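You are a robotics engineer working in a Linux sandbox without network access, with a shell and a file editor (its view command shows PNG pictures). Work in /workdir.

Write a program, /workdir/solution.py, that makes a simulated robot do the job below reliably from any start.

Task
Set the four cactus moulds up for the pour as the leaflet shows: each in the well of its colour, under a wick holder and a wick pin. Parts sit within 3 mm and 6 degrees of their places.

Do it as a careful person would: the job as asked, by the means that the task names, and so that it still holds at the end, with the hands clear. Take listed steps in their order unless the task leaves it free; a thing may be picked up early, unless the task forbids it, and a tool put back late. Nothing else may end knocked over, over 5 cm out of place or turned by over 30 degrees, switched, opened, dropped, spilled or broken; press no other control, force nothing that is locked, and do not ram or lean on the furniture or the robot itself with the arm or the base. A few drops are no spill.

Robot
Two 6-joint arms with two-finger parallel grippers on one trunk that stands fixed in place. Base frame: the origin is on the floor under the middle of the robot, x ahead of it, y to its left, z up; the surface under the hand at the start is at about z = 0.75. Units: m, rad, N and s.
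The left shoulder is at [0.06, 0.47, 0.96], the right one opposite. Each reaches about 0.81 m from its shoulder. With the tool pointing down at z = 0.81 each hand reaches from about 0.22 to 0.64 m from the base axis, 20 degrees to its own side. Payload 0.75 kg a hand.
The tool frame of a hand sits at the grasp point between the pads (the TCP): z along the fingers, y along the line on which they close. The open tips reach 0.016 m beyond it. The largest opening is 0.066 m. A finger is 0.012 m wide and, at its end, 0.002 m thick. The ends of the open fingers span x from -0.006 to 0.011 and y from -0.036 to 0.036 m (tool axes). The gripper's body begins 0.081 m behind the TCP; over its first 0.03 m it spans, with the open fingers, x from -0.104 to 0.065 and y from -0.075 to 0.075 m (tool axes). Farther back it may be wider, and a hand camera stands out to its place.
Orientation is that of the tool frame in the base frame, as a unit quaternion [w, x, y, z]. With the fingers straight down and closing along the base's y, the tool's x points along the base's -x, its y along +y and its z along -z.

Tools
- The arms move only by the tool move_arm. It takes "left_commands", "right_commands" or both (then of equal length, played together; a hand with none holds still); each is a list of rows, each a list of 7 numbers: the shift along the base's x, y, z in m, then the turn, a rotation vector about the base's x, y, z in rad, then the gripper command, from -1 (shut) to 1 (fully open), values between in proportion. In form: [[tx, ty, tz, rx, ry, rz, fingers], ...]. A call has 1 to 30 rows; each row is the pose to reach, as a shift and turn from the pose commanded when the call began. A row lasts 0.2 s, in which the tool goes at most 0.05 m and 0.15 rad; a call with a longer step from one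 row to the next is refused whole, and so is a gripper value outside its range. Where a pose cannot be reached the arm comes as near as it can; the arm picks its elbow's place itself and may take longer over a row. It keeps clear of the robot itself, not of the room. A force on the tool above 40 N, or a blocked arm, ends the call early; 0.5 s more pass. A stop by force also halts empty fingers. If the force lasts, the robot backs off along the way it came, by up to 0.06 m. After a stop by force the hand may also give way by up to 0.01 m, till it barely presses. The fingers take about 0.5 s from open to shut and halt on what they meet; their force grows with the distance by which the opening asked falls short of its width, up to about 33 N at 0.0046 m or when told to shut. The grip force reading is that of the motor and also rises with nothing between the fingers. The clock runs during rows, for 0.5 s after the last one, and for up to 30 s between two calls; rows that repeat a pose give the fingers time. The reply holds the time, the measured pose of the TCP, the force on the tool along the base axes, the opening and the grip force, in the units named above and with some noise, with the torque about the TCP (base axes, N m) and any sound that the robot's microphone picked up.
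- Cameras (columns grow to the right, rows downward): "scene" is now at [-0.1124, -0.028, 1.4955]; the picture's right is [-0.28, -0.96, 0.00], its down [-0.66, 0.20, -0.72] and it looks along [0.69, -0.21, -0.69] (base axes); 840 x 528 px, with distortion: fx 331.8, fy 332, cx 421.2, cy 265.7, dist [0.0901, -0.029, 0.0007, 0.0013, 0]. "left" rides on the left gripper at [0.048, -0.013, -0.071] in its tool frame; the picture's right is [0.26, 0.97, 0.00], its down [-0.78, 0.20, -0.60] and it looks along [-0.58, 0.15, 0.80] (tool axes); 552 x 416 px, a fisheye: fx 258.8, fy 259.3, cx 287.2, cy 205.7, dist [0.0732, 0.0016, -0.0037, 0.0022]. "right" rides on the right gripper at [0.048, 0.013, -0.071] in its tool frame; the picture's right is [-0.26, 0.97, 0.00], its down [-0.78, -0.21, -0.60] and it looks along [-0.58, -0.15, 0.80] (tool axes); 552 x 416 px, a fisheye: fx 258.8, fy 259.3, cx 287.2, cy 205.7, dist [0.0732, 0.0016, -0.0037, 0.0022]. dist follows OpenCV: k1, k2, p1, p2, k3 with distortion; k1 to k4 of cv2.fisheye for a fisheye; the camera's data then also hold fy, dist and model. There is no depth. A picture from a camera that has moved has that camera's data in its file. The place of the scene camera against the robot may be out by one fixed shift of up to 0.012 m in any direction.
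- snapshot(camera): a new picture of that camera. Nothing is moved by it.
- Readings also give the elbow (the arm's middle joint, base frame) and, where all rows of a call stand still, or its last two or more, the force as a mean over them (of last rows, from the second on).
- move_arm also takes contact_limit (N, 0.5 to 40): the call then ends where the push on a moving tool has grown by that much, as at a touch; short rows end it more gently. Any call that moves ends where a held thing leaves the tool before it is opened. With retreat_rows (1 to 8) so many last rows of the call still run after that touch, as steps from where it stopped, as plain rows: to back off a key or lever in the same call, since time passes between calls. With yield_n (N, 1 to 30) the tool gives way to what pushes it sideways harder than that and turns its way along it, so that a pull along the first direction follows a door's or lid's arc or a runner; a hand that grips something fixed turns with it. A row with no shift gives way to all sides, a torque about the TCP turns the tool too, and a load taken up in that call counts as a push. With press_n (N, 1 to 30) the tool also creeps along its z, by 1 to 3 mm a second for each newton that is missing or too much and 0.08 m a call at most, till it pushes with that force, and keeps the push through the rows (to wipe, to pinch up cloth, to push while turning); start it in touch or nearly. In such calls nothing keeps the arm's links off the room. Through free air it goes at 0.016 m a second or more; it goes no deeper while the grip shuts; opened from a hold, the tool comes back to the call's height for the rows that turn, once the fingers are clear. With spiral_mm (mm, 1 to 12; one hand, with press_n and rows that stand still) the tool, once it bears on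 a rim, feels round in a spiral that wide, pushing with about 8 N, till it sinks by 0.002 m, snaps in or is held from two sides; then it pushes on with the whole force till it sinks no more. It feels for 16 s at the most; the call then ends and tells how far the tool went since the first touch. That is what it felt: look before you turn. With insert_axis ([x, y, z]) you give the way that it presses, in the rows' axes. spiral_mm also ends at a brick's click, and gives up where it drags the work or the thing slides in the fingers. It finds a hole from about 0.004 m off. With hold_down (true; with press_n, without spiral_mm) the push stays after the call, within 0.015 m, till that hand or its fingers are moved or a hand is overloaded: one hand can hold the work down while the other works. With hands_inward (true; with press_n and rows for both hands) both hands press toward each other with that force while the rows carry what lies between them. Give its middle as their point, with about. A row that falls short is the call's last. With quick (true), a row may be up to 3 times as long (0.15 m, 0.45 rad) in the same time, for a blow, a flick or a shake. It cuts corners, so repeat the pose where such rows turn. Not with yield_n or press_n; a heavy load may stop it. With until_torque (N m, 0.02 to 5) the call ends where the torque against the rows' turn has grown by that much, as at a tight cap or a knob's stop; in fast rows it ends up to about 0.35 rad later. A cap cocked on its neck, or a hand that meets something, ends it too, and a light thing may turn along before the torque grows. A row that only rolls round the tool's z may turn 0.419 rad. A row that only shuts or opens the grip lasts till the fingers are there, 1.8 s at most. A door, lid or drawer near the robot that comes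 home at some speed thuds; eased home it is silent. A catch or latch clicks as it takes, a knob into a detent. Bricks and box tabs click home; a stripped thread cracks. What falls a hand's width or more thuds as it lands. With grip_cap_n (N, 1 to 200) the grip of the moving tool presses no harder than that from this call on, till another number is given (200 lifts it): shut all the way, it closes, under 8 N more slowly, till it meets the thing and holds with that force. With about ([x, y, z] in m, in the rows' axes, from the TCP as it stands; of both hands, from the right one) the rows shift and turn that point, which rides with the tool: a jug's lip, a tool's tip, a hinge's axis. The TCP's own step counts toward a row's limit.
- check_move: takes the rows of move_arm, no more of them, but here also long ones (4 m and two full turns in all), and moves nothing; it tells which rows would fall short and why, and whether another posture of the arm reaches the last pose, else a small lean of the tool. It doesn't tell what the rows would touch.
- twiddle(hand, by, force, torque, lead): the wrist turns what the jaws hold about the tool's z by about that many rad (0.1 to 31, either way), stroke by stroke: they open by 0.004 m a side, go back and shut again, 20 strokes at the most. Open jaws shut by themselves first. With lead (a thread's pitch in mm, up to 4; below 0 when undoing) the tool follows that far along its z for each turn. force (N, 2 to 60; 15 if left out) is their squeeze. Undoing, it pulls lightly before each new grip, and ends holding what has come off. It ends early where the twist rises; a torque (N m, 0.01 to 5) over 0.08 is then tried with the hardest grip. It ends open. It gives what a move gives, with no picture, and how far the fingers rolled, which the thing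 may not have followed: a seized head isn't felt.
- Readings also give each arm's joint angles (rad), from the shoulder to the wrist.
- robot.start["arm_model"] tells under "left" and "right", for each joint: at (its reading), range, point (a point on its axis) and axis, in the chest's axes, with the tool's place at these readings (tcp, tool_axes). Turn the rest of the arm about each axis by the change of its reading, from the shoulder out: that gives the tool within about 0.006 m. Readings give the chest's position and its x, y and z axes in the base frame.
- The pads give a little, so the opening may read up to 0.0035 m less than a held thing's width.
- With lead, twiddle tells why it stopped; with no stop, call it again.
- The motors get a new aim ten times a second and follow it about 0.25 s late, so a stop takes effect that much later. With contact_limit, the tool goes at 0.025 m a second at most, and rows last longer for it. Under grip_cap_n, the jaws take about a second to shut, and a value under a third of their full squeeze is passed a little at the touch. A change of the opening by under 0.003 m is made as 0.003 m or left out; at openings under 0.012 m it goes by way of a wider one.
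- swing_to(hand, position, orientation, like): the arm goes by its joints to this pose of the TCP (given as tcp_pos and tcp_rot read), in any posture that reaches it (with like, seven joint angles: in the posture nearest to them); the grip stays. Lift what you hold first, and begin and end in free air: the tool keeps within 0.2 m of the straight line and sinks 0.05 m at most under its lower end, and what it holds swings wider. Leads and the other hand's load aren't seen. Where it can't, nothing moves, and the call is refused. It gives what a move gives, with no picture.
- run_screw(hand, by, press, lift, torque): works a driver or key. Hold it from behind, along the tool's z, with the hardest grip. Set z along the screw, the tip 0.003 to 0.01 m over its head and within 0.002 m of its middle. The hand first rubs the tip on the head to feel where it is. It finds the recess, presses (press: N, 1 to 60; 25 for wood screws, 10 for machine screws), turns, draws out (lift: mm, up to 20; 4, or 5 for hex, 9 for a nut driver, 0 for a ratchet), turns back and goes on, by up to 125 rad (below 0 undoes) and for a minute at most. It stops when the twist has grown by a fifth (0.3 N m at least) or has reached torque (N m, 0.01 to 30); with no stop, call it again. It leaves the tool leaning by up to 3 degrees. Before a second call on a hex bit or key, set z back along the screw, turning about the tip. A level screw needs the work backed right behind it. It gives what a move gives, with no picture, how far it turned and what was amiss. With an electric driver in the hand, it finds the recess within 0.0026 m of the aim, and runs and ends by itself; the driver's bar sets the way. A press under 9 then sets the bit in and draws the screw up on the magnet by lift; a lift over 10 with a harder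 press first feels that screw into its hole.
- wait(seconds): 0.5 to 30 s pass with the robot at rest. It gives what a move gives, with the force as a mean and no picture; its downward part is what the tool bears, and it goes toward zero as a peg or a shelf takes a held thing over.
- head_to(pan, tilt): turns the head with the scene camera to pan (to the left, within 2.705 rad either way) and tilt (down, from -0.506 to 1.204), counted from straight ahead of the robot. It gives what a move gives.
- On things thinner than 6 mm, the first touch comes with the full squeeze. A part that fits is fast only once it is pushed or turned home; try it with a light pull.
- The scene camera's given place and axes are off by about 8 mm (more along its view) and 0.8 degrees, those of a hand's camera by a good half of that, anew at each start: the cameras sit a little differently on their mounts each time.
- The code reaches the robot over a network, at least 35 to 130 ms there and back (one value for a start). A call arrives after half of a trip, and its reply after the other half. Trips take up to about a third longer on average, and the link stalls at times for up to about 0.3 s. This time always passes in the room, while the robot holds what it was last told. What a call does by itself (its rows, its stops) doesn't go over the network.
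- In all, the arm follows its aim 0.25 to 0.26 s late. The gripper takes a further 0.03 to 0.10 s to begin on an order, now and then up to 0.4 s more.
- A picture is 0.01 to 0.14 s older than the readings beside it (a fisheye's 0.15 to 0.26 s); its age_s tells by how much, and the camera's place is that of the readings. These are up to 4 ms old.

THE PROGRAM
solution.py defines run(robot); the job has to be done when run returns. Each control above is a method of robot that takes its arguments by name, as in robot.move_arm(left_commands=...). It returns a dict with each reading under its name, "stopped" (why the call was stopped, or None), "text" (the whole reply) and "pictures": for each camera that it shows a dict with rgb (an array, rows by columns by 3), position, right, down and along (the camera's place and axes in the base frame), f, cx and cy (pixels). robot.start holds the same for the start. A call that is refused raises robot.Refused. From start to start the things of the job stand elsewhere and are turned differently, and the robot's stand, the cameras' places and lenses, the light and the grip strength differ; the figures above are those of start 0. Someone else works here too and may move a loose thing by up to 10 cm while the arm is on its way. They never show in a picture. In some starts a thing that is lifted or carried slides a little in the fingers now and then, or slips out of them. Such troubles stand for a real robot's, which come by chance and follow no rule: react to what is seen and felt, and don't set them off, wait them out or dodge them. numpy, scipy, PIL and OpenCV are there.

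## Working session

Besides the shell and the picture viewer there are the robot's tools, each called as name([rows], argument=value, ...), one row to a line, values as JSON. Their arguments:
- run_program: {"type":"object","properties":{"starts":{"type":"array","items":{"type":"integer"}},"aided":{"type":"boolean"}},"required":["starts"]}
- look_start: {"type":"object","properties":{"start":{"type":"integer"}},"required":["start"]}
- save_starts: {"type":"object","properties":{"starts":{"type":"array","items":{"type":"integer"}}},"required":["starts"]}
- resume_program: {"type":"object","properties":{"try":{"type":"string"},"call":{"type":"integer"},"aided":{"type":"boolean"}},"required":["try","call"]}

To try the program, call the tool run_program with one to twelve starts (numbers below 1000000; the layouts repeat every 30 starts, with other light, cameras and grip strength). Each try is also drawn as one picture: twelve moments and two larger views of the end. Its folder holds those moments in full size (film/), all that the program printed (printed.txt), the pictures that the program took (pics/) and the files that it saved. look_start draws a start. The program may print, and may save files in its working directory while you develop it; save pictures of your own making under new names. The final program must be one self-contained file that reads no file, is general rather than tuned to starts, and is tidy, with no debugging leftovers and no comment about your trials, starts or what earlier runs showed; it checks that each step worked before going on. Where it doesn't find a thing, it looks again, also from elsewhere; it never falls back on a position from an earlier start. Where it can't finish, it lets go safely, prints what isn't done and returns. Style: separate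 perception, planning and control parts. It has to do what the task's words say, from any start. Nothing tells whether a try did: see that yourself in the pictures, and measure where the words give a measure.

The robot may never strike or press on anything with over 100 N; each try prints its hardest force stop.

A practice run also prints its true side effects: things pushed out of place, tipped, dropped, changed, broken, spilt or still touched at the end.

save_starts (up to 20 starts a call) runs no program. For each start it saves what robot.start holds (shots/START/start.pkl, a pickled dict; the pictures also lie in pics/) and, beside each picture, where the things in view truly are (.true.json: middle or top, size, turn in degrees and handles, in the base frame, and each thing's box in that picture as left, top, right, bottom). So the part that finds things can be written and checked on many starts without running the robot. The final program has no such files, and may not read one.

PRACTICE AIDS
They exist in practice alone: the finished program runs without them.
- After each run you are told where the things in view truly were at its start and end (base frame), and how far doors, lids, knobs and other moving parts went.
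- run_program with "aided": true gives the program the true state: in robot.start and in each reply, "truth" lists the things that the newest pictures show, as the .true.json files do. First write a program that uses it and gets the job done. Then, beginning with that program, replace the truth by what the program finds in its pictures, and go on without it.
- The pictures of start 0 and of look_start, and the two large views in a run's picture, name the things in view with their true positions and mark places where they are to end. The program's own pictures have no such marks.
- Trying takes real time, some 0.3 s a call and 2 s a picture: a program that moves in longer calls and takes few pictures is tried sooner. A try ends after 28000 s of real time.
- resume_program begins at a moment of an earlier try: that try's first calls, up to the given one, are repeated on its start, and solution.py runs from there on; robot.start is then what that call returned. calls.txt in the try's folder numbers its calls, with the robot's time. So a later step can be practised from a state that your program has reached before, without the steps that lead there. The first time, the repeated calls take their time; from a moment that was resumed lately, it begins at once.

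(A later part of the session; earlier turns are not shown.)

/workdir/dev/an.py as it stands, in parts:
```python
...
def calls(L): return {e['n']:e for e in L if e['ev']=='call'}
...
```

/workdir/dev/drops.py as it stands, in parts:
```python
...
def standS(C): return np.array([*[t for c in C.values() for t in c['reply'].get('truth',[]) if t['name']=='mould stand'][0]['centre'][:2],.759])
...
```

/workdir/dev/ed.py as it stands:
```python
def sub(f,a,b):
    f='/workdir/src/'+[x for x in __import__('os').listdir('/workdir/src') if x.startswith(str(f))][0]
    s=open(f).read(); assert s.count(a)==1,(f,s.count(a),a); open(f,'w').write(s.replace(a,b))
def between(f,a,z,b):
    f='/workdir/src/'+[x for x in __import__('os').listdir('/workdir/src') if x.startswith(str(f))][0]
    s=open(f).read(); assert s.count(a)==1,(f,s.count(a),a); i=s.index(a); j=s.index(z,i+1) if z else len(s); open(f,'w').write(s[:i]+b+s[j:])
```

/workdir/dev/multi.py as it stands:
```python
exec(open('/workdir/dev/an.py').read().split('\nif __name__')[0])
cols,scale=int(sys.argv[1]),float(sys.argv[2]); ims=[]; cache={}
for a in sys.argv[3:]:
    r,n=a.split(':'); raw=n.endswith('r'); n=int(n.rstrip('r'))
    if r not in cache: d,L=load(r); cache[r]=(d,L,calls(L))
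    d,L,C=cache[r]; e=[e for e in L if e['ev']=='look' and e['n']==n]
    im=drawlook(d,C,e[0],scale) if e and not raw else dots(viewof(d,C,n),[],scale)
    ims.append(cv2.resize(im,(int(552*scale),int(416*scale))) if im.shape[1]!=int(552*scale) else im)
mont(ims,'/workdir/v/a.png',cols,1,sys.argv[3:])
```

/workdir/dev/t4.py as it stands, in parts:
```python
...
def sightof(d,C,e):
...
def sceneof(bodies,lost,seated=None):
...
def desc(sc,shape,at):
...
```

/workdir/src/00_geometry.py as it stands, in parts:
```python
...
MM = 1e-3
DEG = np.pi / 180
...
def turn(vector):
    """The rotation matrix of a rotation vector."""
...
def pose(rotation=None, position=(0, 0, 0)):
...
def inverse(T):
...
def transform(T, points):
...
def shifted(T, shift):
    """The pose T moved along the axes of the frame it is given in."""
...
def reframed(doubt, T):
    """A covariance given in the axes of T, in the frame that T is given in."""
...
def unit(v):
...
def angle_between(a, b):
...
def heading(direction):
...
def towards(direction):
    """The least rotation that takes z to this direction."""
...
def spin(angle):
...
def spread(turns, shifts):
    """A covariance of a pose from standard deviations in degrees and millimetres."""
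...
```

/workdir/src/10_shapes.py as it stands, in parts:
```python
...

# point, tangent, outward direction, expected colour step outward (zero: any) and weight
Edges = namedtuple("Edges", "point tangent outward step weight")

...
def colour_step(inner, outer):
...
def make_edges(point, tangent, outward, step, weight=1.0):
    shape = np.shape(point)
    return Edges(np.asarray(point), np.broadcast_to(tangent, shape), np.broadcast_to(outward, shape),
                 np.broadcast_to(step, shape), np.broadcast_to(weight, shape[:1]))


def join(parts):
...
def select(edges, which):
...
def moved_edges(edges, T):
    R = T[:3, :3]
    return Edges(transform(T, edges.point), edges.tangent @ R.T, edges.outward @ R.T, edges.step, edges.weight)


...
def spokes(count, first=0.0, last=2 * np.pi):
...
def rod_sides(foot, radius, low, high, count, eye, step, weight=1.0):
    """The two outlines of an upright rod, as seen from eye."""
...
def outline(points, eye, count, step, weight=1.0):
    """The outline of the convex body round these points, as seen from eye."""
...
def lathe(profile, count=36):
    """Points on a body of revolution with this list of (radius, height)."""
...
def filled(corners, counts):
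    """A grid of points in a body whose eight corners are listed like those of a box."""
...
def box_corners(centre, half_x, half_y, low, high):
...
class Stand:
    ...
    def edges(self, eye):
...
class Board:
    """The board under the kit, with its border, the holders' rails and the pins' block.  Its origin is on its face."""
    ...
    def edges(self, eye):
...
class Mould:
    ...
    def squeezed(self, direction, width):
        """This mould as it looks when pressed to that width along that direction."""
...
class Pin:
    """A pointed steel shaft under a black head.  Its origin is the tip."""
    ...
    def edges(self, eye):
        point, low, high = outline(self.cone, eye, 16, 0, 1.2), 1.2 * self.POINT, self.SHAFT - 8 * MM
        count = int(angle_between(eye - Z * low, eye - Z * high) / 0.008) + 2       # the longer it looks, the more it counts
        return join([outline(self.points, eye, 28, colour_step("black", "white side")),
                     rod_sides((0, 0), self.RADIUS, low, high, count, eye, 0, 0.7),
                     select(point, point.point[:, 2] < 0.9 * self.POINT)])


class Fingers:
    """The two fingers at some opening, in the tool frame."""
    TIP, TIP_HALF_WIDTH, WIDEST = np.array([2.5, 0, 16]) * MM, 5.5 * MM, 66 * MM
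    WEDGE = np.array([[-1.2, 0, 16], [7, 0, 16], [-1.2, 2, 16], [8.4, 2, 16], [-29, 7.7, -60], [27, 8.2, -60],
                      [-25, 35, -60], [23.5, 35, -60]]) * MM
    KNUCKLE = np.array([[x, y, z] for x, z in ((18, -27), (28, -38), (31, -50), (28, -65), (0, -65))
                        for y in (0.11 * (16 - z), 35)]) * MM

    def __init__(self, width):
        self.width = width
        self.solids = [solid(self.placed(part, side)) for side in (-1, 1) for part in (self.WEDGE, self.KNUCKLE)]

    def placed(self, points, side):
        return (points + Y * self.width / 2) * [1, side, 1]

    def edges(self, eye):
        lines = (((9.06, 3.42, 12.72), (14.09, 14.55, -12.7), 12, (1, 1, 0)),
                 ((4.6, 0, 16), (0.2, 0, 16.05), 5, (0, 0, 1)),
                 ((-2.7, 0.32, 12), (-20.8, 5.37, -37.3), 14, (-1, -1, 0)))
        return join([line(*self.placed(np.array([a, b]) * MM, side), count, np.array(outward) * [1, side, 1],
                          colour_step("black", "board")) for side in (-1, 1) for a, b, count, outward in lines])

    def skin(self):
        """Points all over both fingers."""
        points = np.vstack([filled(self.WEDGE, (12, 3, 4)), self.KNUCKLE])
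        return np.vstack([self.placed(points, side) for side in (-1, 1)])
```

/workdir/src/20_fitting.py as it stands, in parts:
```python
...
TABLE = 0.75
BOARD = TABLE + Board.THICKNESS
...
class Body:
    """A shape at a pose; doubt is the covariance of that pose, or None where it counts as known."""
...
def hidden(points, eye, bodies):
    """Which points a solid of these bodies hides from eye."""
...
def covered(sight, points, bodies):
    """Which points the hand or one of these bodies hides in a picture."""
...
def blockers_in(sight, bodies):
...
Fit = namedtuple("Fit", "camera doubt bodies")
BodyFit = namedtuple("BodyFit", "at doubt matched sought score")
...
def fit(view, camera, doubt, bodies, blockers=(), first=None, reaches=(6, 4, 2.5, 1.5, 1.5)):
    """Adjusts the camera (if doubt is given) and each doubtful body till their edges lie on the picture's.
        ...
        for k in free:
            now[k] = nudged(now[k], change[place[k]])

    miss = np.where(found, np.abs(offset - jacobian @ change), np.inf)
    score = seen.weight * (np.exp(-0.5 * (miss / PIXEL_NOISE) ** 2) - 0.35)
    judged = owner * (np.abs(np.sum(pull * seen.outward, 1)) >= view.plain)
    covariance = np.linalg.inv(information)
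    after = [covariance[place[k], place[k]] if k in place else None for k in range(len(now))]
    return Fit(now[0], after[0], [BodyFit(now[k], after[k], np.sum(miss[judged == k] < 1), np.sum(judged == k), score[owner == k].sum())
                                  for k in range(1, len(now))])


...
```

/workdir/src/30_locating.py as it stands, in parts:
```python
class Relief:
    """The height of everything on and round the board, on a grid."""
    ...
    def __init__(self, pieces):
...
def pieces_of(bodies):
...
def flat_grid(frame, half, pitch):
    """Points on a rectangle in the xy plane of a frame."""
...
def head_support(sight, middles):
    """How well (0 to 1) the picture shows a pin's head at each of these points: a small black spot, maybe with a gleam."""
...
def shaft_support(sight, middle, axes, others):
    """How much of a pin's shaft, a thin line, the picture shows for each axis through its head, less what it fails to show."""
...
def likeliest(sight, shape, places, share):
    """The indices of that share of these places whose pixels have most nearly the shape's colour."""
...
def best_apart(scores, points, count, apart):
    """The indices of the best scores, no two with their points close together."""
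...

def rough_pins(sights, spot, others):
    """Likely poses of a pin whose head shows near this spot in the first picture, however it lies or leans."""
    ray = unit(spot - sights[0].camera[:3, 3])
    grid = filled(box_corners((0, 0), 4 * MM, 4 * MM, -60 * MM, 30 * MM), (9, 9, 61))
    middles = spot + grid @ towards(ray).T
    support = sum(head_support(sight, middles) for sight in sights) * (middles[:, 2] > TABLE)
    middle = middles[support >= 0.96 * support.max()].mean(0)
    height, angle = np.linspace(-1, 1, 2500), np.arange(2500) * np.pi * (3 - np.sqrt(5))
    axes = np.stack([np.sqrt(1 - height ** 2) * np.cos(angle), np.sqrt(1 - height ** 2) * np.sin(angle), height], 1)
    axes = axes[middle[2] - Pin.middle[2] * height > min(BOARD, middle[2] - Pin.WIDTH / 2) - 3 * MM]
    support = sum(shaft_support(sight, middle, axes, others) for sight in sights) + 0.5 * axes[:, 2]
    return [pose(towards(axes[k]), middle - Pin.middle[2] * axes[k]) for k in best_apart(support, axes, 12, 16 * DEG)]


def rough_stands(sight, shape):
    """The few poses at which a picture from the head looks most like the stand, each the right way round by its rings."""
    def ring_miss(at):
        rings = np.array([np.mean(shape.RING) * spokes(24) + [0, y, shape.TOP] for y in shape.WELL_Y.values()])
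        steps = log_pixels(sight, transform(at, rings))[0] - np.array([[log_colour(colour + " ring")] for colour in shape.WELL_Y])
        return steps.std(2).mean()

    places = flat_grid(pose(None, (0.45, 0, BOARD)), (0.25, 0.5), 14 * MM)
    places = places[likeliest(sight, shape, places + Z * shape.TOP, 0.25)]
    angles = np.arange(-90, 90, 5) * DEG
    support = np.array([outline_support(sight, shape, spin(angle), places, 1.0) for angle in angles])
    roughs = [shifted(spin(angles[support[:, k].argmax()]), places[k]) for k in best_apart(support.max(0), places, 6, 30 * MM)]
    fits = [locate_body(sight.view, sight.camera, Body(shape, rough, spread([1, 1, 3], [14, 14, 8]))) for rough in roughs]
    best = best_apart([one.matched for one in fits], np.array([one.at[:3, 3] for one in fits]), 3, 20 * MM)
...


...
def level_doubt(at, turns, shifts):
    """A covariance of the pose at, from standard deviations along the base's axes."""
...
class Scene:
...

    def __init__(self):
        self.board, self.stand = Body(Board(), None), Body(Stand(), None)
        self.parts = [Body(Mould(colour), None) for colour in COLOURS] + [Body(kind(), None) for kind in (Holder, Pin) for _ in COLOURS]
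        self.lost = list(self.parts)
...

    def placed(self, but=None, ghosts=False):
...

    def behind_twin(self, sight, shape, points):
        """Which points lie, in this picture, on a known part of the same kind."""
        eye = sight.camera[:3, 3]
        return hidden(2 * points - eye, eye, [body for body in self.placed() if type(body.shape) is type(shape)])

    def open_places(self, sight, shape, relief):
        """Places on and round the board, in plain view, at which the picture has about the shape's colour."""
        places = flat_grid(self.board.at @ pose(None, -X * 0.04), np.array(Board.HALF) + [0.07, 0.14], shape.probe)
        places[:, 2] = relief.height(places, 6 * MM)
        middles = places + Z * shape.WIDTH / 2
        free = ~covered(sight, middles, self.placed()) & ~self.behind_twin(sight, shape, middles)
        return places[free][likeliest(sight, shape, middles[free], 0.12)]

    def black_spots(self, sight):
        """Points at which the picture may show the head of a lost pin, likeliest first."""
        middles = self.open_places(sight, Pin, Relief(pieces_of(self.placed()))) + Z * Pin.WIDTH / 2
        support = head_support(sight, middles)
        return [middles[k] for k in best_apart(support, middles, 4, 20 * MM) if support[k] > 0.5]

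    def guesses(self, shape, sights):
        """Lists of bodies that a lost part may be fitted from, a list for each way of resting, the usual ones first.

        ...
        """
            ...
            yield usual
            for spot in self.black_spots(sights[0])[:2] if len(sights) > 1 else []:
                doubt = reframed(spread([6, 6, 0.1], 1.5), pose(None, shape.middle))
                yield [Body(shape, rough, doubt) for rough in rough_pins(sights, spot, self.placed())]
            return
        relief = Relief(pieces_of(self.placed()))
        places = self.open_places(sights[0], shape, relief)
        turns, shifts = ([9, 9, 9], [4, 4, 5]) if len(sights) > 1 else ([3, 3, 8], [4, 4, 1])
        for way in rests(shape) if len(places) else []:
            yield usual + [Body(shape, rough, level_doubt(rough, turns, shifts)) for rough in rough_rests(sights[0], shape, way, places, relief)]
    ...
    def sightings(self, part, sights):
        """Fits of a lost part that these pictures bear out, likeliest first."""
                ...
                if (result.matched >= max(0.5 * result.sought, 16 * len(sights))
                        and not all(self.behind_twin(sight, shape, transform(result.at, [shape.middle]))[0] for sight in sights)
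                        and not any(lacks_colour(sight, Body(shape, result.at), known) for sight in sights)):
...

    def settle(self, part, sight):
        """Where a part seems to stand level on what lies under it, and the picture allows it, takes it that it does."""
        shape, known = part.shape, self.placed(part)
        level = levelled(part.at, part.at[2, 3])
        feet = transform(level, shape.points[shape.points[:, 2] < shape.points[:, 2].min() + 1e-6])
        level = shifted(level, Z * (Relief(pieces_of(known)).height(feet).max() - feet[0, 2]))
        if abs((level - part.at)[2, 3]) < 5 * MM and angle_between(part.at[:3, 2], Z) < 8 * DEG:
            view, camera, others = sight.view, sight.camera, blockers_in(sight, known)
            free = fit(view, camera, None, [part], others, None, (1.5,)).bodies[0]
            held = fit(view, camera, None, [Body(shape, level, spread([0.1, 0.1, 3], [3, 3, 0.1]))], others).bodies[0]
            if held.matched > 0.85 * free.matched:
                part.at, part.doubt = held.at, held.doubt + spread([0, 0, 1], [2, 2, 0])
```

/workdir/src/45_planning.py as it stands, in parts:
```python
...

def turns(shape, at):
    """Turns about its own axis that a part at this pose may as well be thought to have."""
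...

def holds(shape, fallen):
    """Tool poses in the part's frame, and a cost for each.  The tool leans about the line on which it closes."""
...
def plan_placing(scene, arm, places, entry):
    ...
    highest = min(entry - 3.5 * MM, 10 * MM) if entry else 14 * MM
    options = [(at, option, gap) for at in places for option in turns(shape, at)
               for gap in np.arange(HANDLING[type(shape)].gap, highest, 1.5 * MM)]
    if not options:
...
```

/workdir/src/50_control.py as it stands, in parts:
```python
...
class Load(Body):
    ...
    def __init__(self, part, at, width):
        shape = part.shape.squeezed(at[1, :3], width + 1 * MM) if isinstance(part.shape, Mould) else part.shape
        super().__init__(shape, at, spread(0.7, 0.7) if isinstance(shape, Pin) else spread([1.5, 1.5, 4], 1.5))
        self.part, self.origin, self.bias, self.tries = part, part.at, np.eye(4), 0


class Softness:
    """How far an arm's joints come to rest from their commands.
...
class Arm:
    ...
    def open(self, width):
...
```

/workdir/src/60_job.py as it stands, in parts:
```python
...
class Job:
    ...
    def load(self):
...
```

```bash
cd /workdir; python3 dev/drops.py 021_start37 300 545 | cut -c1-190; python3 dev/an.py show 021_start37 516 545 | cut -c1-190
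```

```text
295 place [0.1 -120.0 49.0] tilt 0
308 pick P0 right tilt 0 lean 22
320 place [0.1 120.0 10.1] tilt 0
326 MISHAP the right arm stopped: DROP Pin
333   hints P0 right [-0 120.3 61.6] [99.7 140.1 -2.5] [100.2 88.1 -2.5] [99.6 164.1 -2.5]
344   find P0 [-0.3 119.9 40.2]t0 z12 x0 | 
346 pick P1 right tilt 0 lean 7
358 MISHAP the right arm stopped: DROP Pin
368   hints P1 right [-131.1 -320.4 70] [-135.6 -272.4 70] [-132.2 -224.4 53.9] [-12.3 -135.9 55.7]
378   find P1 [-130.0 -220.3 32.9]t0 z14 x0 
378 pick P1 right tilt 0 lean 8
390 place [-0.1 39.5 10.3] tilt 0
404 pick P3 right tilt 0 lean 8
417 MISHAP the right arm stopped: DROP Pin
427   hints P3 right [-219.9 -276.3 -2] [-4.5 -139.6 55.7] [-131.9 -272.2 53.9] [-132.2 -324.2 69.9]
437   find P3 [-130.1 -270.2 32.9]t0 z4 x0 
437 pick P3 right tilt 0 lean 7
449 place [-0.1 -40.4 9.8] tilt 0
452 MISHAP the right arm stopped: DROP Pin
461   hints P3 right [-132.2 -324.2 69.9] [-4.6 -139.5 55.7] [-220 -272.4 -1.9] [-131.9 -272.2 53.9]
471   find P3 [-129.4 -270.5 32.9]t0 z-7 x0 
471 pick P3 right tilt 0 lean 8
483 place [-0.1 -40.4 9.8] tilt 0
498 pick P2 right tilt 0 lean 7
510 place [-0.3 -120.3 9.9] tilt 0
514 MISHAP the right arm stopped: DROP Pin
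521   hints P2 right [-27.7 -155.4 28.6] [-3.8 -135.2 55.6] [20.2 -134.9 55.5] [-4 -115.2 61.6]
530   find P2 [-35.1 -171.6 29.9]t98 z55 x-39 | P[-35.0 -172.0 29.0]t90 y-31
530 pick P2 right tilt 98 lean 6
541 # set_down
541 MISHAP there is nowhere to put the part down
544 # set_down
544 MISHAP there is nowhere to put the part down
516 swing_to None
518 look [0.0 -0.1 0.7] 0.1° board:88 stand:86 
===== ('Pin', 'purple')
518 # search 
519  mv r   F [-9.2 -33.7 -25.6] err [0.4 0.6 1.2] 0.4° w 65.9 F [1.7 1.5 0.4]
521 look [-0.4 -0.4 -0.5] 0.2° board:99 stand:88 
521 # examine 
522  mv r   F [5.3 6.0 -71.3] err [0.4 -1.1 -0.3] 0.1° w 65.9 F [1.4 0.4 2.1]
523  mv r   F [-0.4 1.1 -12.2] err [-0.1 -0.1 -0.2] 0.1° w 65.9 F [0.7 1.3 0.7]
525 look [-0.2 -0.2 0.2] 0.2° board:96 stand:83 
526  mv r   F [0.0 0.0 14.9] err [-0.5 0.6 0.2] 0.2° w 65.9 F [-0.9 0.1 -2.5]
527  mv r   F [-31.1 10.0 -0.2] err [0.2 -1.2 0.6] 0.4° w 65.9 F [2.6 1.9 -0.3]
528  mv r   F [-0.2 1.2 -16.7] err [0.2 -0.4 0.2] 0.2° w 65.9 F [-0.4 0.4 1.1]
530 look [0.2 -0.6 0.0] 0.1° board:96 stand:91 
530 find P2 True [354.4 -263.4 794.0][5.7 8.1 -1.5]
--- pick P2 right [354.4 -263.4 794.0] lean 6
531  mv r   F [26.8 5.7 -21.5] err [1.4 0.3 0.9] 0.3° w 65.9 F [-1.5 -1.3 0.6]
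532  mv r   F [-1.4 -0.3 -8.7] err [0.6 -0.8 -0.0] 0.1° w 65.9 F [1.1 0.8 2.1]
534 look [-0.4 -0.9 -0.2] 0.2° board:80 stand:88 
535  mv r   F [-0.7 0.6 -26.1] err [0.7 1.1 0.5] 0.2° w 28.1 F [0.5 0.8 1.6]
536 look [-0.3 -0.1 0.1] 0.1° board:79 stand:88 
537  mv r g F [-0.6 -0.9 -17.7] err [0.8 0.2 0.9] 0.2° w 28.1 F [-0.5 -1.0 6.6]
538 look [0.1 -0.0 0.1] 0.1° board:86 stand:83 
539 shut w 12.7 f 12.6
540  mv r g   [0.0 0.0 56.0] err [1.0 -0.3 -0.6] 0.3° w 12.7 F [-1.1 0.0 -1.1]
541 look [0.1 -0.4 -0.2] 0.1° board:89 stand:89 load:88 dload [-0.0 -2.0 0.1 -0.1 0.4 1.0] E[-0.1 -0.1 -0.1] t90
541 # set_down 
541 MISHAP there is nowhere to put the part down
541 # recover 
542  mv r g   [0.0 0.0 0.0] err [0.5 0.3 0.6] 0.1° w 12.7 F [0.3 0.4 -0.9]
543 swing_to None
544 look [-0.0 0.0 0.1] 0.0° board:88 stand:89 load:90 dload [-0.0 -0.1 0.0 -0.0 0.0 0.0] E[-0.4 0.4 -0.2] t90
===== ('Pin', 'purple')
544 # set_down 
544 MISHAP there is nowhere to put the part down
544 # recover 
545  mv r g   [0.0 0.0 0.0] err [0.7 0.8 1.4] 0.2° w 12.7 F [-0.4 -0.1 -2.4]
```

```bash
cd /workdir; python3 dev/drops.py 021_start47 370 660 | cut -c1-190; python3 dev/an.py show 021_start47 10 34 | cut -c1-190
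```

```text
365 pick P1 right tilt 0 lean 8
376 MISHAP the right arm stopped: DROP Pin
383   hints P1 right [-135.5 -315 70.4] [-135.3 -267 70.4] [-259.8 -379.7 -1.3] [-223.9 -395.8 -1.4]
389   find P1 [-129.4 -219.8 33.3]t0 z15 x0 | 
389 pick P1 right tilt 0 lean 8
399 place [-0.2 40.2 10.1] tilt 0
403 MISHAP the right arm stopped: DROP Pin
410   hints P1 right [-64 -175.5 7.2] [-43.9 -131.4 62.1] [99.1 128.5 -2.5] [16.2 16.6 55.8]
419   find P1 [-85.4 -181.1 5.7]t90 z11 x-79 | P[-86.0 -180.0 7.0]t90 y-79
419 pick P1 right tilt 90 lean 7
423 MISHAP a part isn't where it was
430   hints P1 right [-131.9 -307.3 70.4] [-131.7 -263.3 70.3] [-64.4 -175.6 7.1] [-60.3 -163.6 29.1]
436   find P1 [-86.2 -184.0 11.9]t99 z18 x-130 
436 pick P1 right tilt 99 lean 1
439 MISHAP a part isn't where it was
446   hints P1 right [-131.4 -307.6 70.3] [-131.3 -263.6 70.3] [-64.2 -175.8 7.1] [-60.2 -163.8 29.1]
452   find P1 [-84.4 -185.0 13.4]t106 z23 x-104 
452 pick P1 right tilt 106 lean 1
455 MISHAP a part isn't where it was
463   hints P1 right [-131.4 -311.5 70.3] [-131.3 -263.5 70.3] [-64.2 -175.7 7.1] [-60.2 -163.7 29.1]
470   find P1 [-86.2 -180.9 5.4]t87 z13 x-61 
470 pick P1 right tilt 86 lean 3
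481 # set_down
481 place [-140.5 -42.3 7.2] tilt 90
492 pick P0 right tilt 0 lean 8
502 place [-0.2 40.2 10.1] tilt 0
516 pick P2 right tilt 0 lean 8
526 place [0.2 -39.8 9.5] tilt 0
530 MISHAP the right arm stopped: DROP Pin
537   hints P2 right [-219.6 -396.1 -1.6] [-219.5 -372.1 -1.6]
548   find P2 [-255.3 -458.0 15.7]t133 z-26 x115 | P[-139.0 -15.0 7.0]t90 y1 P[-102.0 -186.0 7.0]t90 y173
548 pick P2 right tilt 133 lean 21
554 MISHAP a part isn't where it was
563   hints P2 right [-238.8 -484.1 -1.5] [-223.7 -464.1 -1.6]
574   find P2 - 
586   find P2 - 
590   hints P2 scene [-147.5 11.7 19.2] [-12.1 120.4 75.8] [-12.3 44.4 75.8] [-248.4 499.9 -1.5]
597   find P2 - 
604   find P2 - | P[-139.0 -15.0 7.0]t90 y1
611   find P2 [-5.6 48.0 66.0]t133 z-65 x37 | P[-139.0 -15.0 7.0]t90 y1 P[-102.0 -186.0 7.0]t90 y173
611 pick P1 right tilt 90 lean 38
626 place [0.2 -39.8 9.5] tilt 0
630 MISHAP the right arm stopped: DROP Pin
637   hints P1 right [-140.3 35.7 7.2] [99.8 139.4 -2.6] [15.9 47.5 60.7] [59.8 107.4 28.5]
643   find P1 [-147.2 54.7 6.5]t89 z-65 x24 | P[-147.0 56.0 7.0]t90 y24 P[-102.0 -186.0 7.0]t90 y173
643 pick P1 right tilt 89 lean 7
653 # set_down
653 MISHAP there is nowhere to put the part down
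656 # set_down
656 MISHAP there is nowhere to put the part down
659 # set_down
659 MISHAP there is nowhere to put the part down
11 mount True [45.7 -11.8 -68.1]
11 look [6.6 -9.7 3.3] 1.3° board:89 stand:82 
===== ('Mould', 'purple')
13  mv l   F [-96.7 555.6 110.8] err [-0.7 -0.3 -0.8] 0.3° w 66.0 F [-2.4 -0.3 -2.2]
14 swing_to None
--- pick Mpu right [373.0 -9.2 759.0] lean 7
16  mv r   F [69.4 516.0 -183.5] err [0.4 -0.2 0.9] 0.2° w 66.0 F [-2.2 -4.8 -0.3]
18 look [1.2 -1.6 -0.3] 0.3° board:100 stand:97 
19  mv r   F [-1.8 1.5 -30.3] err [0.9 0.2 -0.1] 0.5° w 66.0 F [0.0 0.7 0.7]
20 look [-0.2 -0.2 0.0] 0.1° board:100 stand:83 
21  mv r g F [-0.8 0.0 -16.9] err [-2.5 -4.3 -4.2] 1.2° w 66.0 F [-1.6 -3.7 1.2]
22 look [0.1 0.0 -0.1] 0.0° stand:54 
23  mv r   F [2.3 4.3 12.3] err [1.3 2.1 5.3] 0.6° w 66.0 F [0.9 -0.9 -1.5]
24  mv r g F [-1.3 -2.1 -13.3] err [0.9 2.4 3.1] 0.4° w 66.0 F [0.6 1.2 -0.3]
25 look [-0.1 -0.1 -0.1] 0.0° board:93 stand:75 
26  mv r   F [-0.8 -2.4 5.0] err [-1.4 -0.9 -2.9] 0.5° w 66.0 F [1.7 2.0 -1.4]
27  mv r g F [1.4 0.9 -5.1] err [0.1 2.4 3.4] 0.7° w 66.0 F [1.2 0.8 1.0]
28 look [-0.1 -0.0 -0.0] 0.1° board:100 stand:72 
29  mv r   F [-0.0 -2.4 4.7] err [-1.3 -0.2 -1.5] 0.3° w 66.0 F [0.5 -0.1 -2.2]
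30  mv r g F [1.3 0.2 -6.5] err [0.2 1.4 2.5] 0.4° w 66.0 F [-0.4 0.1 1.3]
31 look [0.1 0.2 -0.0] 0.1° board:88 stand:72 
32  mv r   F [-0.3 -1.6 5.5] err [-0.0 -0.3 -1.2] 0.4° w 66.0 F [-0.8 0.7 -2.6]
32 MISHAP the hand doesn't come to the part
32 # recover 
33  mv r g   [0.0 0.0 30.0] err [0.5 -0.2 0.0] 0.1° w 66.0 F [0.1 0.0 -2.6]
34 swing_to None
```

```bash
cd /workdir; python3 dev/an.py show 021_start47 416 424 | cut -c1-150;  python3 dev/multi.py 3 0.9 021_start47:410r 021_start47:414r 021_start47:419r 021_start47:423 021_start47:439 021_start47:455 021_start47:548r 021_start47:611r 021_start47:537r
```

```text
417  mv r   F [0.3 -0.5 -30.0] err [-0.1 0.1 0.0] 0.2° w 65.7 F [0.2 0.3 1.6]
419 look [0.4 -0.7 0.5] 0.1° board:97 stand:93 
419 find P1 True [359.7 -413.8 764.5][9.8 2.0 -0.0]
--- pick P1 right [359.7 -413.8 764.5] lean 7
420  mv r   F [11.8 1.5 -7.2] err [-1.4 -0.9 -1.0] 0.4° w 65.7 F [1.1 0.3 0.5]
421  mv r   F [1.4 0.9 -22.0] err [0.7 -1.4 1.1] 0.1° w 65.7 F [0.8 -0.1 1.8]
423 look [-0.3 -0.4 0.3] 0.3° board:95 stand:96 P1:46 
423 MISHAP a part isn't where it was
423 # recover 
424  mv r g   [0.0 0.0 59.4] err [-0.2 -0.4 0.4] 0.2° w 28.5 F [-0.4 0.2 -2.1]
```

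View /workdir/v/a.png

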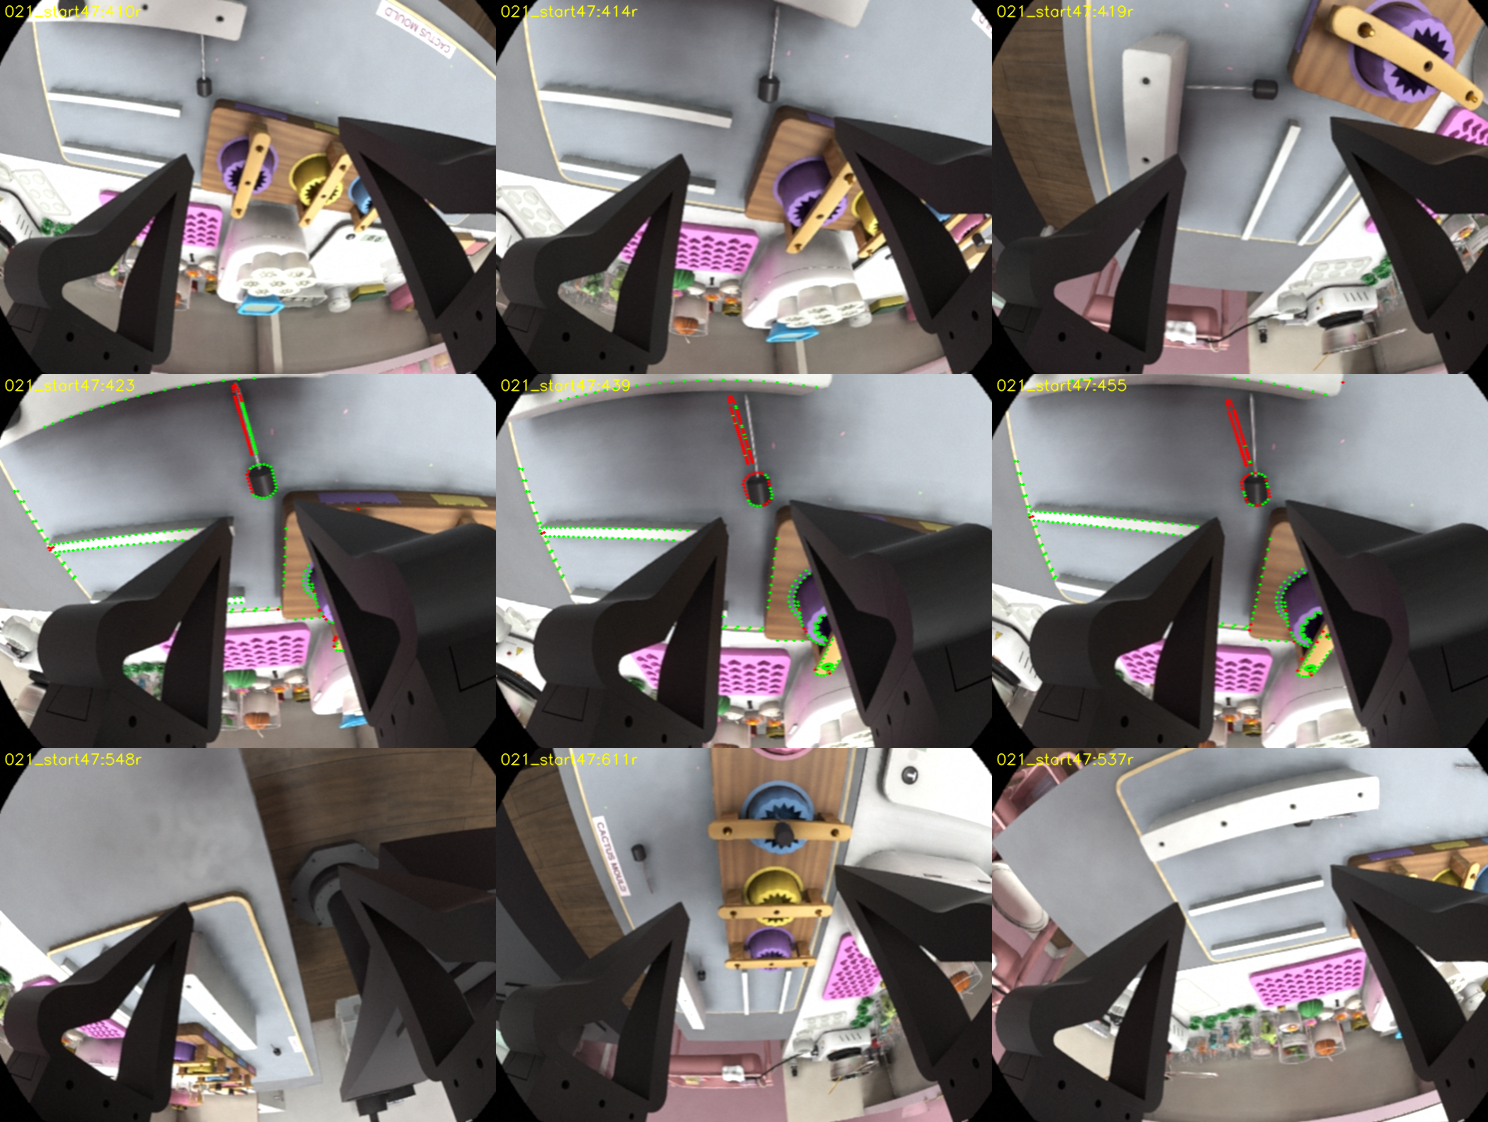

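```bash
cd /workdir; cat > /tmp/e5.py <<'E'
exec(open('/workdir/dev/ed.py').read())
sub('10','''# point, tangent, outward direction, expected colour step outward (zero: any) and weight
Edges = namedtuple("Edges", "point tangent outward step weight")''','''# point, tangent, outward direction, expected colour step outward (zero: any), weight in a fit, and how sure it is to show
Edges = namedtuple("Edges", "point tangent outward step weight sure")''')
sub('10','''np.broadcast_to(weight, shape[:1]))''','''np.broadcast_to(weight, shape[:1]), np.ones(shape[0]))''')
sub('10','''    return Edges(transform(T, edges.point), edges.tangent @ R.T, edges.outward @ R.T, edges.step, edges.weight)''','''    return edges._replace(point=transform(T, edges.point), tangent=edges.tangent @ R.T, outward=edges.outward @ R.T)''')
sub('10','''    def __init__(self):
        self.points = lathe(self.HEAD, 24)
''','''    def __init__(self, held=False):
        self.shaft_sure = 1 if held else 0.2        # steel hardly shows on the grey board
        self.points = lathe(self.HEAD, 24)
''')
between('10','''        return join([outline(self.points, eye, 28''','''class Fingers''','''        shaft = join([rod_sides((0, 0), self.RADIUS, low, high, count, eye, 0, 0.7), select(point, point.point[:, 2] < 0.9 * self.POINT)])
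        return join([outline(self.points, eye, 28, colour_step("black", "white side")), shaft._replace(sure=shaft.sure * self.shaft_sure)])


''')
sub('20','''    return Fit(now[0], after[0], [BodyFit(now[k], after[k], np.sum(miss[judged == k] < 1), np.sum(judged == k), score[owner == k].sum())
                                  for k in range(1, len(now))])''','''    return Fit(now[0], after[0], [BodyFit(now[k], after[k], seen.sure[(judged == k) & (miss < 1)].sum(), seen.sure[judged == k].sum(),
                                          score[owner == k].sum()) for k in range(1, len(now))])''')
sub('50','''        shape = part.shape.squeezed(at[1, :3], width + 1 * MM) if isinstance(part.shape, Mould) else part.shape
''','''        shape = part.shape
        if isinstance(shape, Mould):
            shape = shape.squeezed(at[1, :3], width + 1 * MM)
        elif isinstance(shape, Pin):
            shape = Pin(held=True)
''')
between('30','''def rough_pins(''','''def rough_stands(''','''def rough_pins(sights, spot, others):
    """Likely poses of a pin whose head shows near this spot in the first picture: lying level, or leaning on something."""
    ray = unit(spot - sights[0].camera[:3, 3])
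    middles = spot + filled(box_corners((0, 0), 4 * MM, 4 * MM, -60 * MM, 30 * MM), (9, 9, 61)) @ towards(ray).T
    support = sum(head_support(sight, middles) for sight in sights) * (middles[:, 2] > TABLE)
    middle = middles[support >= 0.96 * support.max()].mean(0)
    height, angle = np.linspace(-1, 1, 2500), np.arange(2500) * np.pi * (3 - np.sqrt(5))
    axes = np.stack([np.sqrt(1 - height ** 2) * np.cos(angle), np.sqrt(1 - height ** 2) * np.sin(angle), height], 1)
    shafts, relief = middle - axes[:, None] * np.linspace(12 * MM, Pin.middle[2], 11)[:, None], Relief(pieces_of(others))
    axes = axes[np.any(shafts[..., 2] < relief.height(shafts, 2 * MM) + 2 * MM, 1) & (shafts[:, -1, 2] > min(BOARD, middle[2] - 7 * MM) - 2 * MM)]
    if middle[2] < relief.height(middle, 4 * MM) + Pin.WIDTH:
        axes = np.vstack([spokes(180), axes])
    support = sum(shaft_support(sight, middle, axes, others) for sight in sights) + 0.5 * axes[:, 2] + 1.5 * (axes[:, 2] == 0)
    return [pose(towards(axes[k]), middle - Pin.middle[2] * axes[k]) for k in best_apart(support, axes, 10, 16 * DEG)]


''')
between('30','''    def open_places(''','''    def guesses(''','''    def open_places(self, sight, shape, relief):
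        """Places on and beside the board, in plain view, at which the picture has about the shape's colour."""
        places = flat_grid(self.board.at, np.array(Board.HALF) + [0.02, 0.15], shape.probe)
        places[:, 2] = relief.height(places, 6 * MM)
        places = places[~covered(sight, places + Z * shape.WIDTH / 2, self.placed())]
        return places[likeliest(sight, shape, places + Z * shape.WIDTH / 2, 0.15)]

    def black_spots(self, sight):
        """Points at which the picture may show the head of a lost pin, likeliest first."""
        eye = sight.camera[:3, 3]
        middles = self.open_places(sight, Pin, Relief(pieces_of(self.placed()))) + Z * Pin.WIDTH / 2
        support = head_support(sight, middles)
        best = best_apart(support, unit(middles - eye) * abs(eye[2] - BOARD), 8, 11 * MM)
        return [middles[k] for k in best if support[k] > 0.5 and not self.behind_twin(sight, Pin, middles[[k]])[0]][:3]

''')
sub('30','''    def behind_twin(self, sight, shape, points):
        """Which points lie, in this picture, on a known part of the same kind."""
        eye = sight.camera[:3, 3]
        return hidden(2 * points - eye, eye, [body for body in self.placed() if type(body.shape) is type(shape)])''','''    def behind_twin(self, sight, kind, points):
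        """Which points lie, in this picture, on a known part of this kind."""
        eye = sight.camera[:3, 3]
        return hidden(2 * points - eye, eye, [body for body in self.placed() if isinstance(body.shape, kind)])''')
sub('30','''self.behind_twin(sight, shape, transform(result.at''','''self.behind_twin(sight, type(shape), transform(result.at''')
sub('30','''        places = self.open_places(sights[0], shape, relief)
''','''        places = self.open_places(sights[0], shape, relief)
        places = places[~self.behind_twin(sights[0], type(shape), places + Z * shape.WIDTH / 2)]
''')
sub('30','''                doubt = reframed(spread([6, 6, 0.1], 1.5), pose(None, shape.middle))
                yield [Body(shape, rough, doubt) for rough in rough_pins(sights, spot, self.placed())]
''','''                yield [Body(shape, rough, reframed(level_doubt(rough, [5, 5, 5] if rough[2, 2] else [1.5, 1.5, 3], 1.5), pose(None, shape.middle)))
                       for rough in rough_pins(sights, spot, self.placed())]
''')
sub('30','''[5, 5, 5] if rough[2, 2] else [1.5, 1.5, 3]''','''5 if abs(rough[2, 2]) > 0.01 else [1.5, 1.5, 3]''')
between('30','''    def settle(''',None,'''    def settle(self, part, sight):
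        """Where a part seems to stand or lie level on what is under it, and the picture allows it, takes it that it does."""
        shape, known, axis = part.shape, self.placed(part), part.at[:3, 2]
        aim = max(Z, -Z, unit(axis * [1, 1, 0]), key=axis.dot)
        R = turn(np.cross(axis, aim)) @ part.at[:3, :3]
        level = pose(R, transform(part.at, shape.middle) - R @ shape.middle)
        points = transform(level, shape.points)
        feet = points[points[:, 2] < points[:, 2].min() + 0.2 * MM]
        rise = Relief(pieces_of(known)).height(feet).max() - feet[:, 2].min()
        if abs(rise) < 5 * MM and angle_between(axis, aim) < 8 * DEG:
            view, camera, others = sight.view, sight.camera, blockers_in(sight, known)
            resting = Body(shape, shifted(level, Z * rise), level_doubt(level, [0.1, 0.1, 3], [3, 3, 0.1]))
            free, held = fit(view, camera, None, [part], others, None, (1.5,)).bodies[0], fit(view, camera, None, [resting], others).bodies[0]
            if held.matched > 0.85 * free.matched:
                part.at, part.doubt = held.at, held.doubt + level_doubt(level, [0, 0, 1], [2, 2, 0])
''')
between('45','''def turns(shape, at):''','def holds','''def turns(shape, at, closing=Y):
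    """Turns about its own axis that a part at this pose may as well be thought to have.

    Those of a lying part bring this direction in it, on which the fingers close, to the level.
    """
    if abs(at[2, 2]) > 0.7 or isinstance(shape, Holder):
        return np.array([spin(2 * np.pi * k / shape.SYMMETRY) for k in range(shape.SYMMETRY)])
    level = heading(at[2]) + np.pi / 2 - heading(closing)
    return np.array([spin(level), spin(level + np.pi)])


''')
sub('45','''for option in turns(shape, at)
               for gap''','''for option in turns(shape, at, arm.load.at[1])
               for gap''')
E
python3 /tmp/e5.py; cat > dev/t5.py <<'E'
# offline: redo the logged two-view finds
exec(open('/workdir/dev/t4.py').read().split('\nif __name__')[0])
def truths(C,n,S,shape):
    key={Mould:'cactus mould',Holder:'holder',Pin:'pin'}[type(shape)]
    return [(np.array(t['centre'])-S,t['tilt']) for k in range(max(1,n-12),n+1) for t in C[k]['reply'].get('truth',[]) if t['name'].endswith(key)]
if __name__=='__main__':
  for a in sys.argv[1:]:
    r,*only=a.split(':'); d,L=load(r); C=calls(L); S=standS(C); looks=[]
    for e in L:
        if e['ev']=='look' and e.get('camera') is not None: looks.append(e)
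        if e['ev']=='find' and e['n']>8 and (not only or str(e['n']) in only):
            st=e['state']; sc,B=sceneof(st['bodies'],st['lost'],st['seated']); part=B[e['part']]; sights=[sightof(d,C,l) for l in looks[-2:]]
            t=time.time(); F=sc.sightings(part,sights); T=truths(C,e['n'],S,part.shape); out=[]
            for f in F[:2]:
                c=transform(inverse(sc.stand.at)@f.at,Z*part.shape.HEIGHT/2); m=min([(np.linalg.norm(c-p),tl) for p,tl in T]+[(9,0)])
                hs=' h'+'/'.join('%d'%(100*head_support(s,transform(f.at,[Pin.middle]))[0]) for s in sights) if isinstance(part.shape,Pin) else ''
                out.append('%s %d/%d s%.0f%s E%.0f t%d'%(desc(sc,part.shape,f.at),f.matched,f.sought,f.score,hs,m[0]*1e3,m[1]))
            print(r[-2:],e['n'],NAMES[e['part']],' ; '.join(out) or '-','%.0fs'%(time.time()-t),flush=True)
E
export OMP_NUM_THREADS=1; (python3 dev/t5.py 021_start47 > /tmp/a1 2>&1 & (python3 dev/t5.py 021_start35 021_start37; python3 dev/t4.py 018_start35) > /tmp/a2 2>&1; wait);  cat /tmp/a1 /tmp/a2
```

```text
47 389 P1 [-129.3 -219.5 33.1]t0 z-80 49/56 s24 h66/93 E1 t0 0s
47 419 P1 [-85.4 -181.0 5.8]t90 z11 65/80 s47 h88/96 E2 t90 ; [-85.5 -181.3 5.1]t88 z12 63/79 s44 h87/96 E2 t90 2s
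47 436 P1 [-85.9 -182.6 7.1]t89 z15 50/66 s19 h82/72 E3 t90 ; [-47.2 -165.8 3.9]t80 z-146 36/57 s10 h84/77 E41 t90 2s
47 452 P1 [-85.8 -177.5 1.3]t75 z3 52/65 s22 h78/72 E6 t90 ; [-86.5 -182.5 7.2]t90 z15 46/65 s16 h79/74 E3 t90 2s
47 470 P1 [-46.5 -165.6 3.5]t80 z-148 36/57 s10 h78/74 E42 t90 ; [-49.5 -160.7 6.2]t89 z-130 34/56 s8 h78/76 E41 t90 2s
47 548 P2 - 0s
47 574 P2 - 1s
47 586 P2 - 1s
47 597 P2 - 2s
47 604 P2 - 3s
47 611 P2 - 2s
47 643 P1 [-147.0 54.5 6.0]t89 z-65 66/78 s37 h95/100 E2 t90 ; [-147.3 54.9 6.7]t88 z-65 64/79 s34 h94/100 E1 t90 2s
35 200 H1 [-0.2 120.4 51.1]t0 z-26 180/200 s82 E0 t0 ; [-0.3 120.4 51.2]t0 z76 179/200 s82 E1 t0 2s
35 423 P1 [-130.3 -319.7 33.1]t0 z164 56/56 s32 h70/79 E1 t0 1s
37 134 Mpi [-69.6 319.2 21.3]t0 z15 235/268 s99 E1 t0 0s
37 344 P0 [0.1 120.2 40.0]t1 z-127 43/56 s18 h97/87 E0 t0 0s
37 378 P1 [-129.9 -220.3 32.8]t0 z-71 56/56 s28 h72/95 E0 t0 0s
37 437 P3 [-129.8 -270.3 32.5]t0 z133 56/56 s33 h96/92 E1 t0 0s
37 471 P3 [-129.3 -270.3 32.7]t0 z-86 56/56 s28 h54/81 E1 t0 1s
37 530 P2 [-34.6 -172.3 26.8]t89 z58 64/77 s29 h83/80 E2 t90 ; [-12.2 -134.4 27.2]t90 z-119 51/54 s24 h83/80 E44 t90 2s
018_start35 19 174
365 400 true [-3.0 -49.0 37.0] 21 hints [8, 91, 81] | [-2.2 -50.5 36.3]t17 z-109 38/56 14 t4.0
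390 343 true [-3.0 -49.0 37.0] 21 hints [9, 56, 62] |  t3.7
453 456 true [-2.0 -50.0 37.0] 23 hints [13, 83, 86] | [0.0 -39.2 41.4]t1 z12 49/56 25 t0.3
372 390 true [-3.0 -49.0 37.0] 21 hints [91, 9, 60] | [0.1 40.5 39.0]t1 z68 39/46 20 ; [-2.9 -50.8 36.8]t15 z-105 33/56 10 t0.4
453 400 true [-2.0 -50.0 37.0] 23 hints [83, 13, 86] |  t4.0
456 372 true [-2.0 -50.0 37.0] 23 hints [9, 55, 60] |  t4.1
372 398 true [-3.0 -49.0 37.0] 21 hints [91, 9, 60] | [0.0 40.2 39.3]t1 z65 35/42 17 ; [-3.1 -50.9 37.0]t15 z-105 33/56 9 t0.4
405 346 true [-2.0 -50.0 37.0] 23 hints [8, 13, 55] |  t4.4
```

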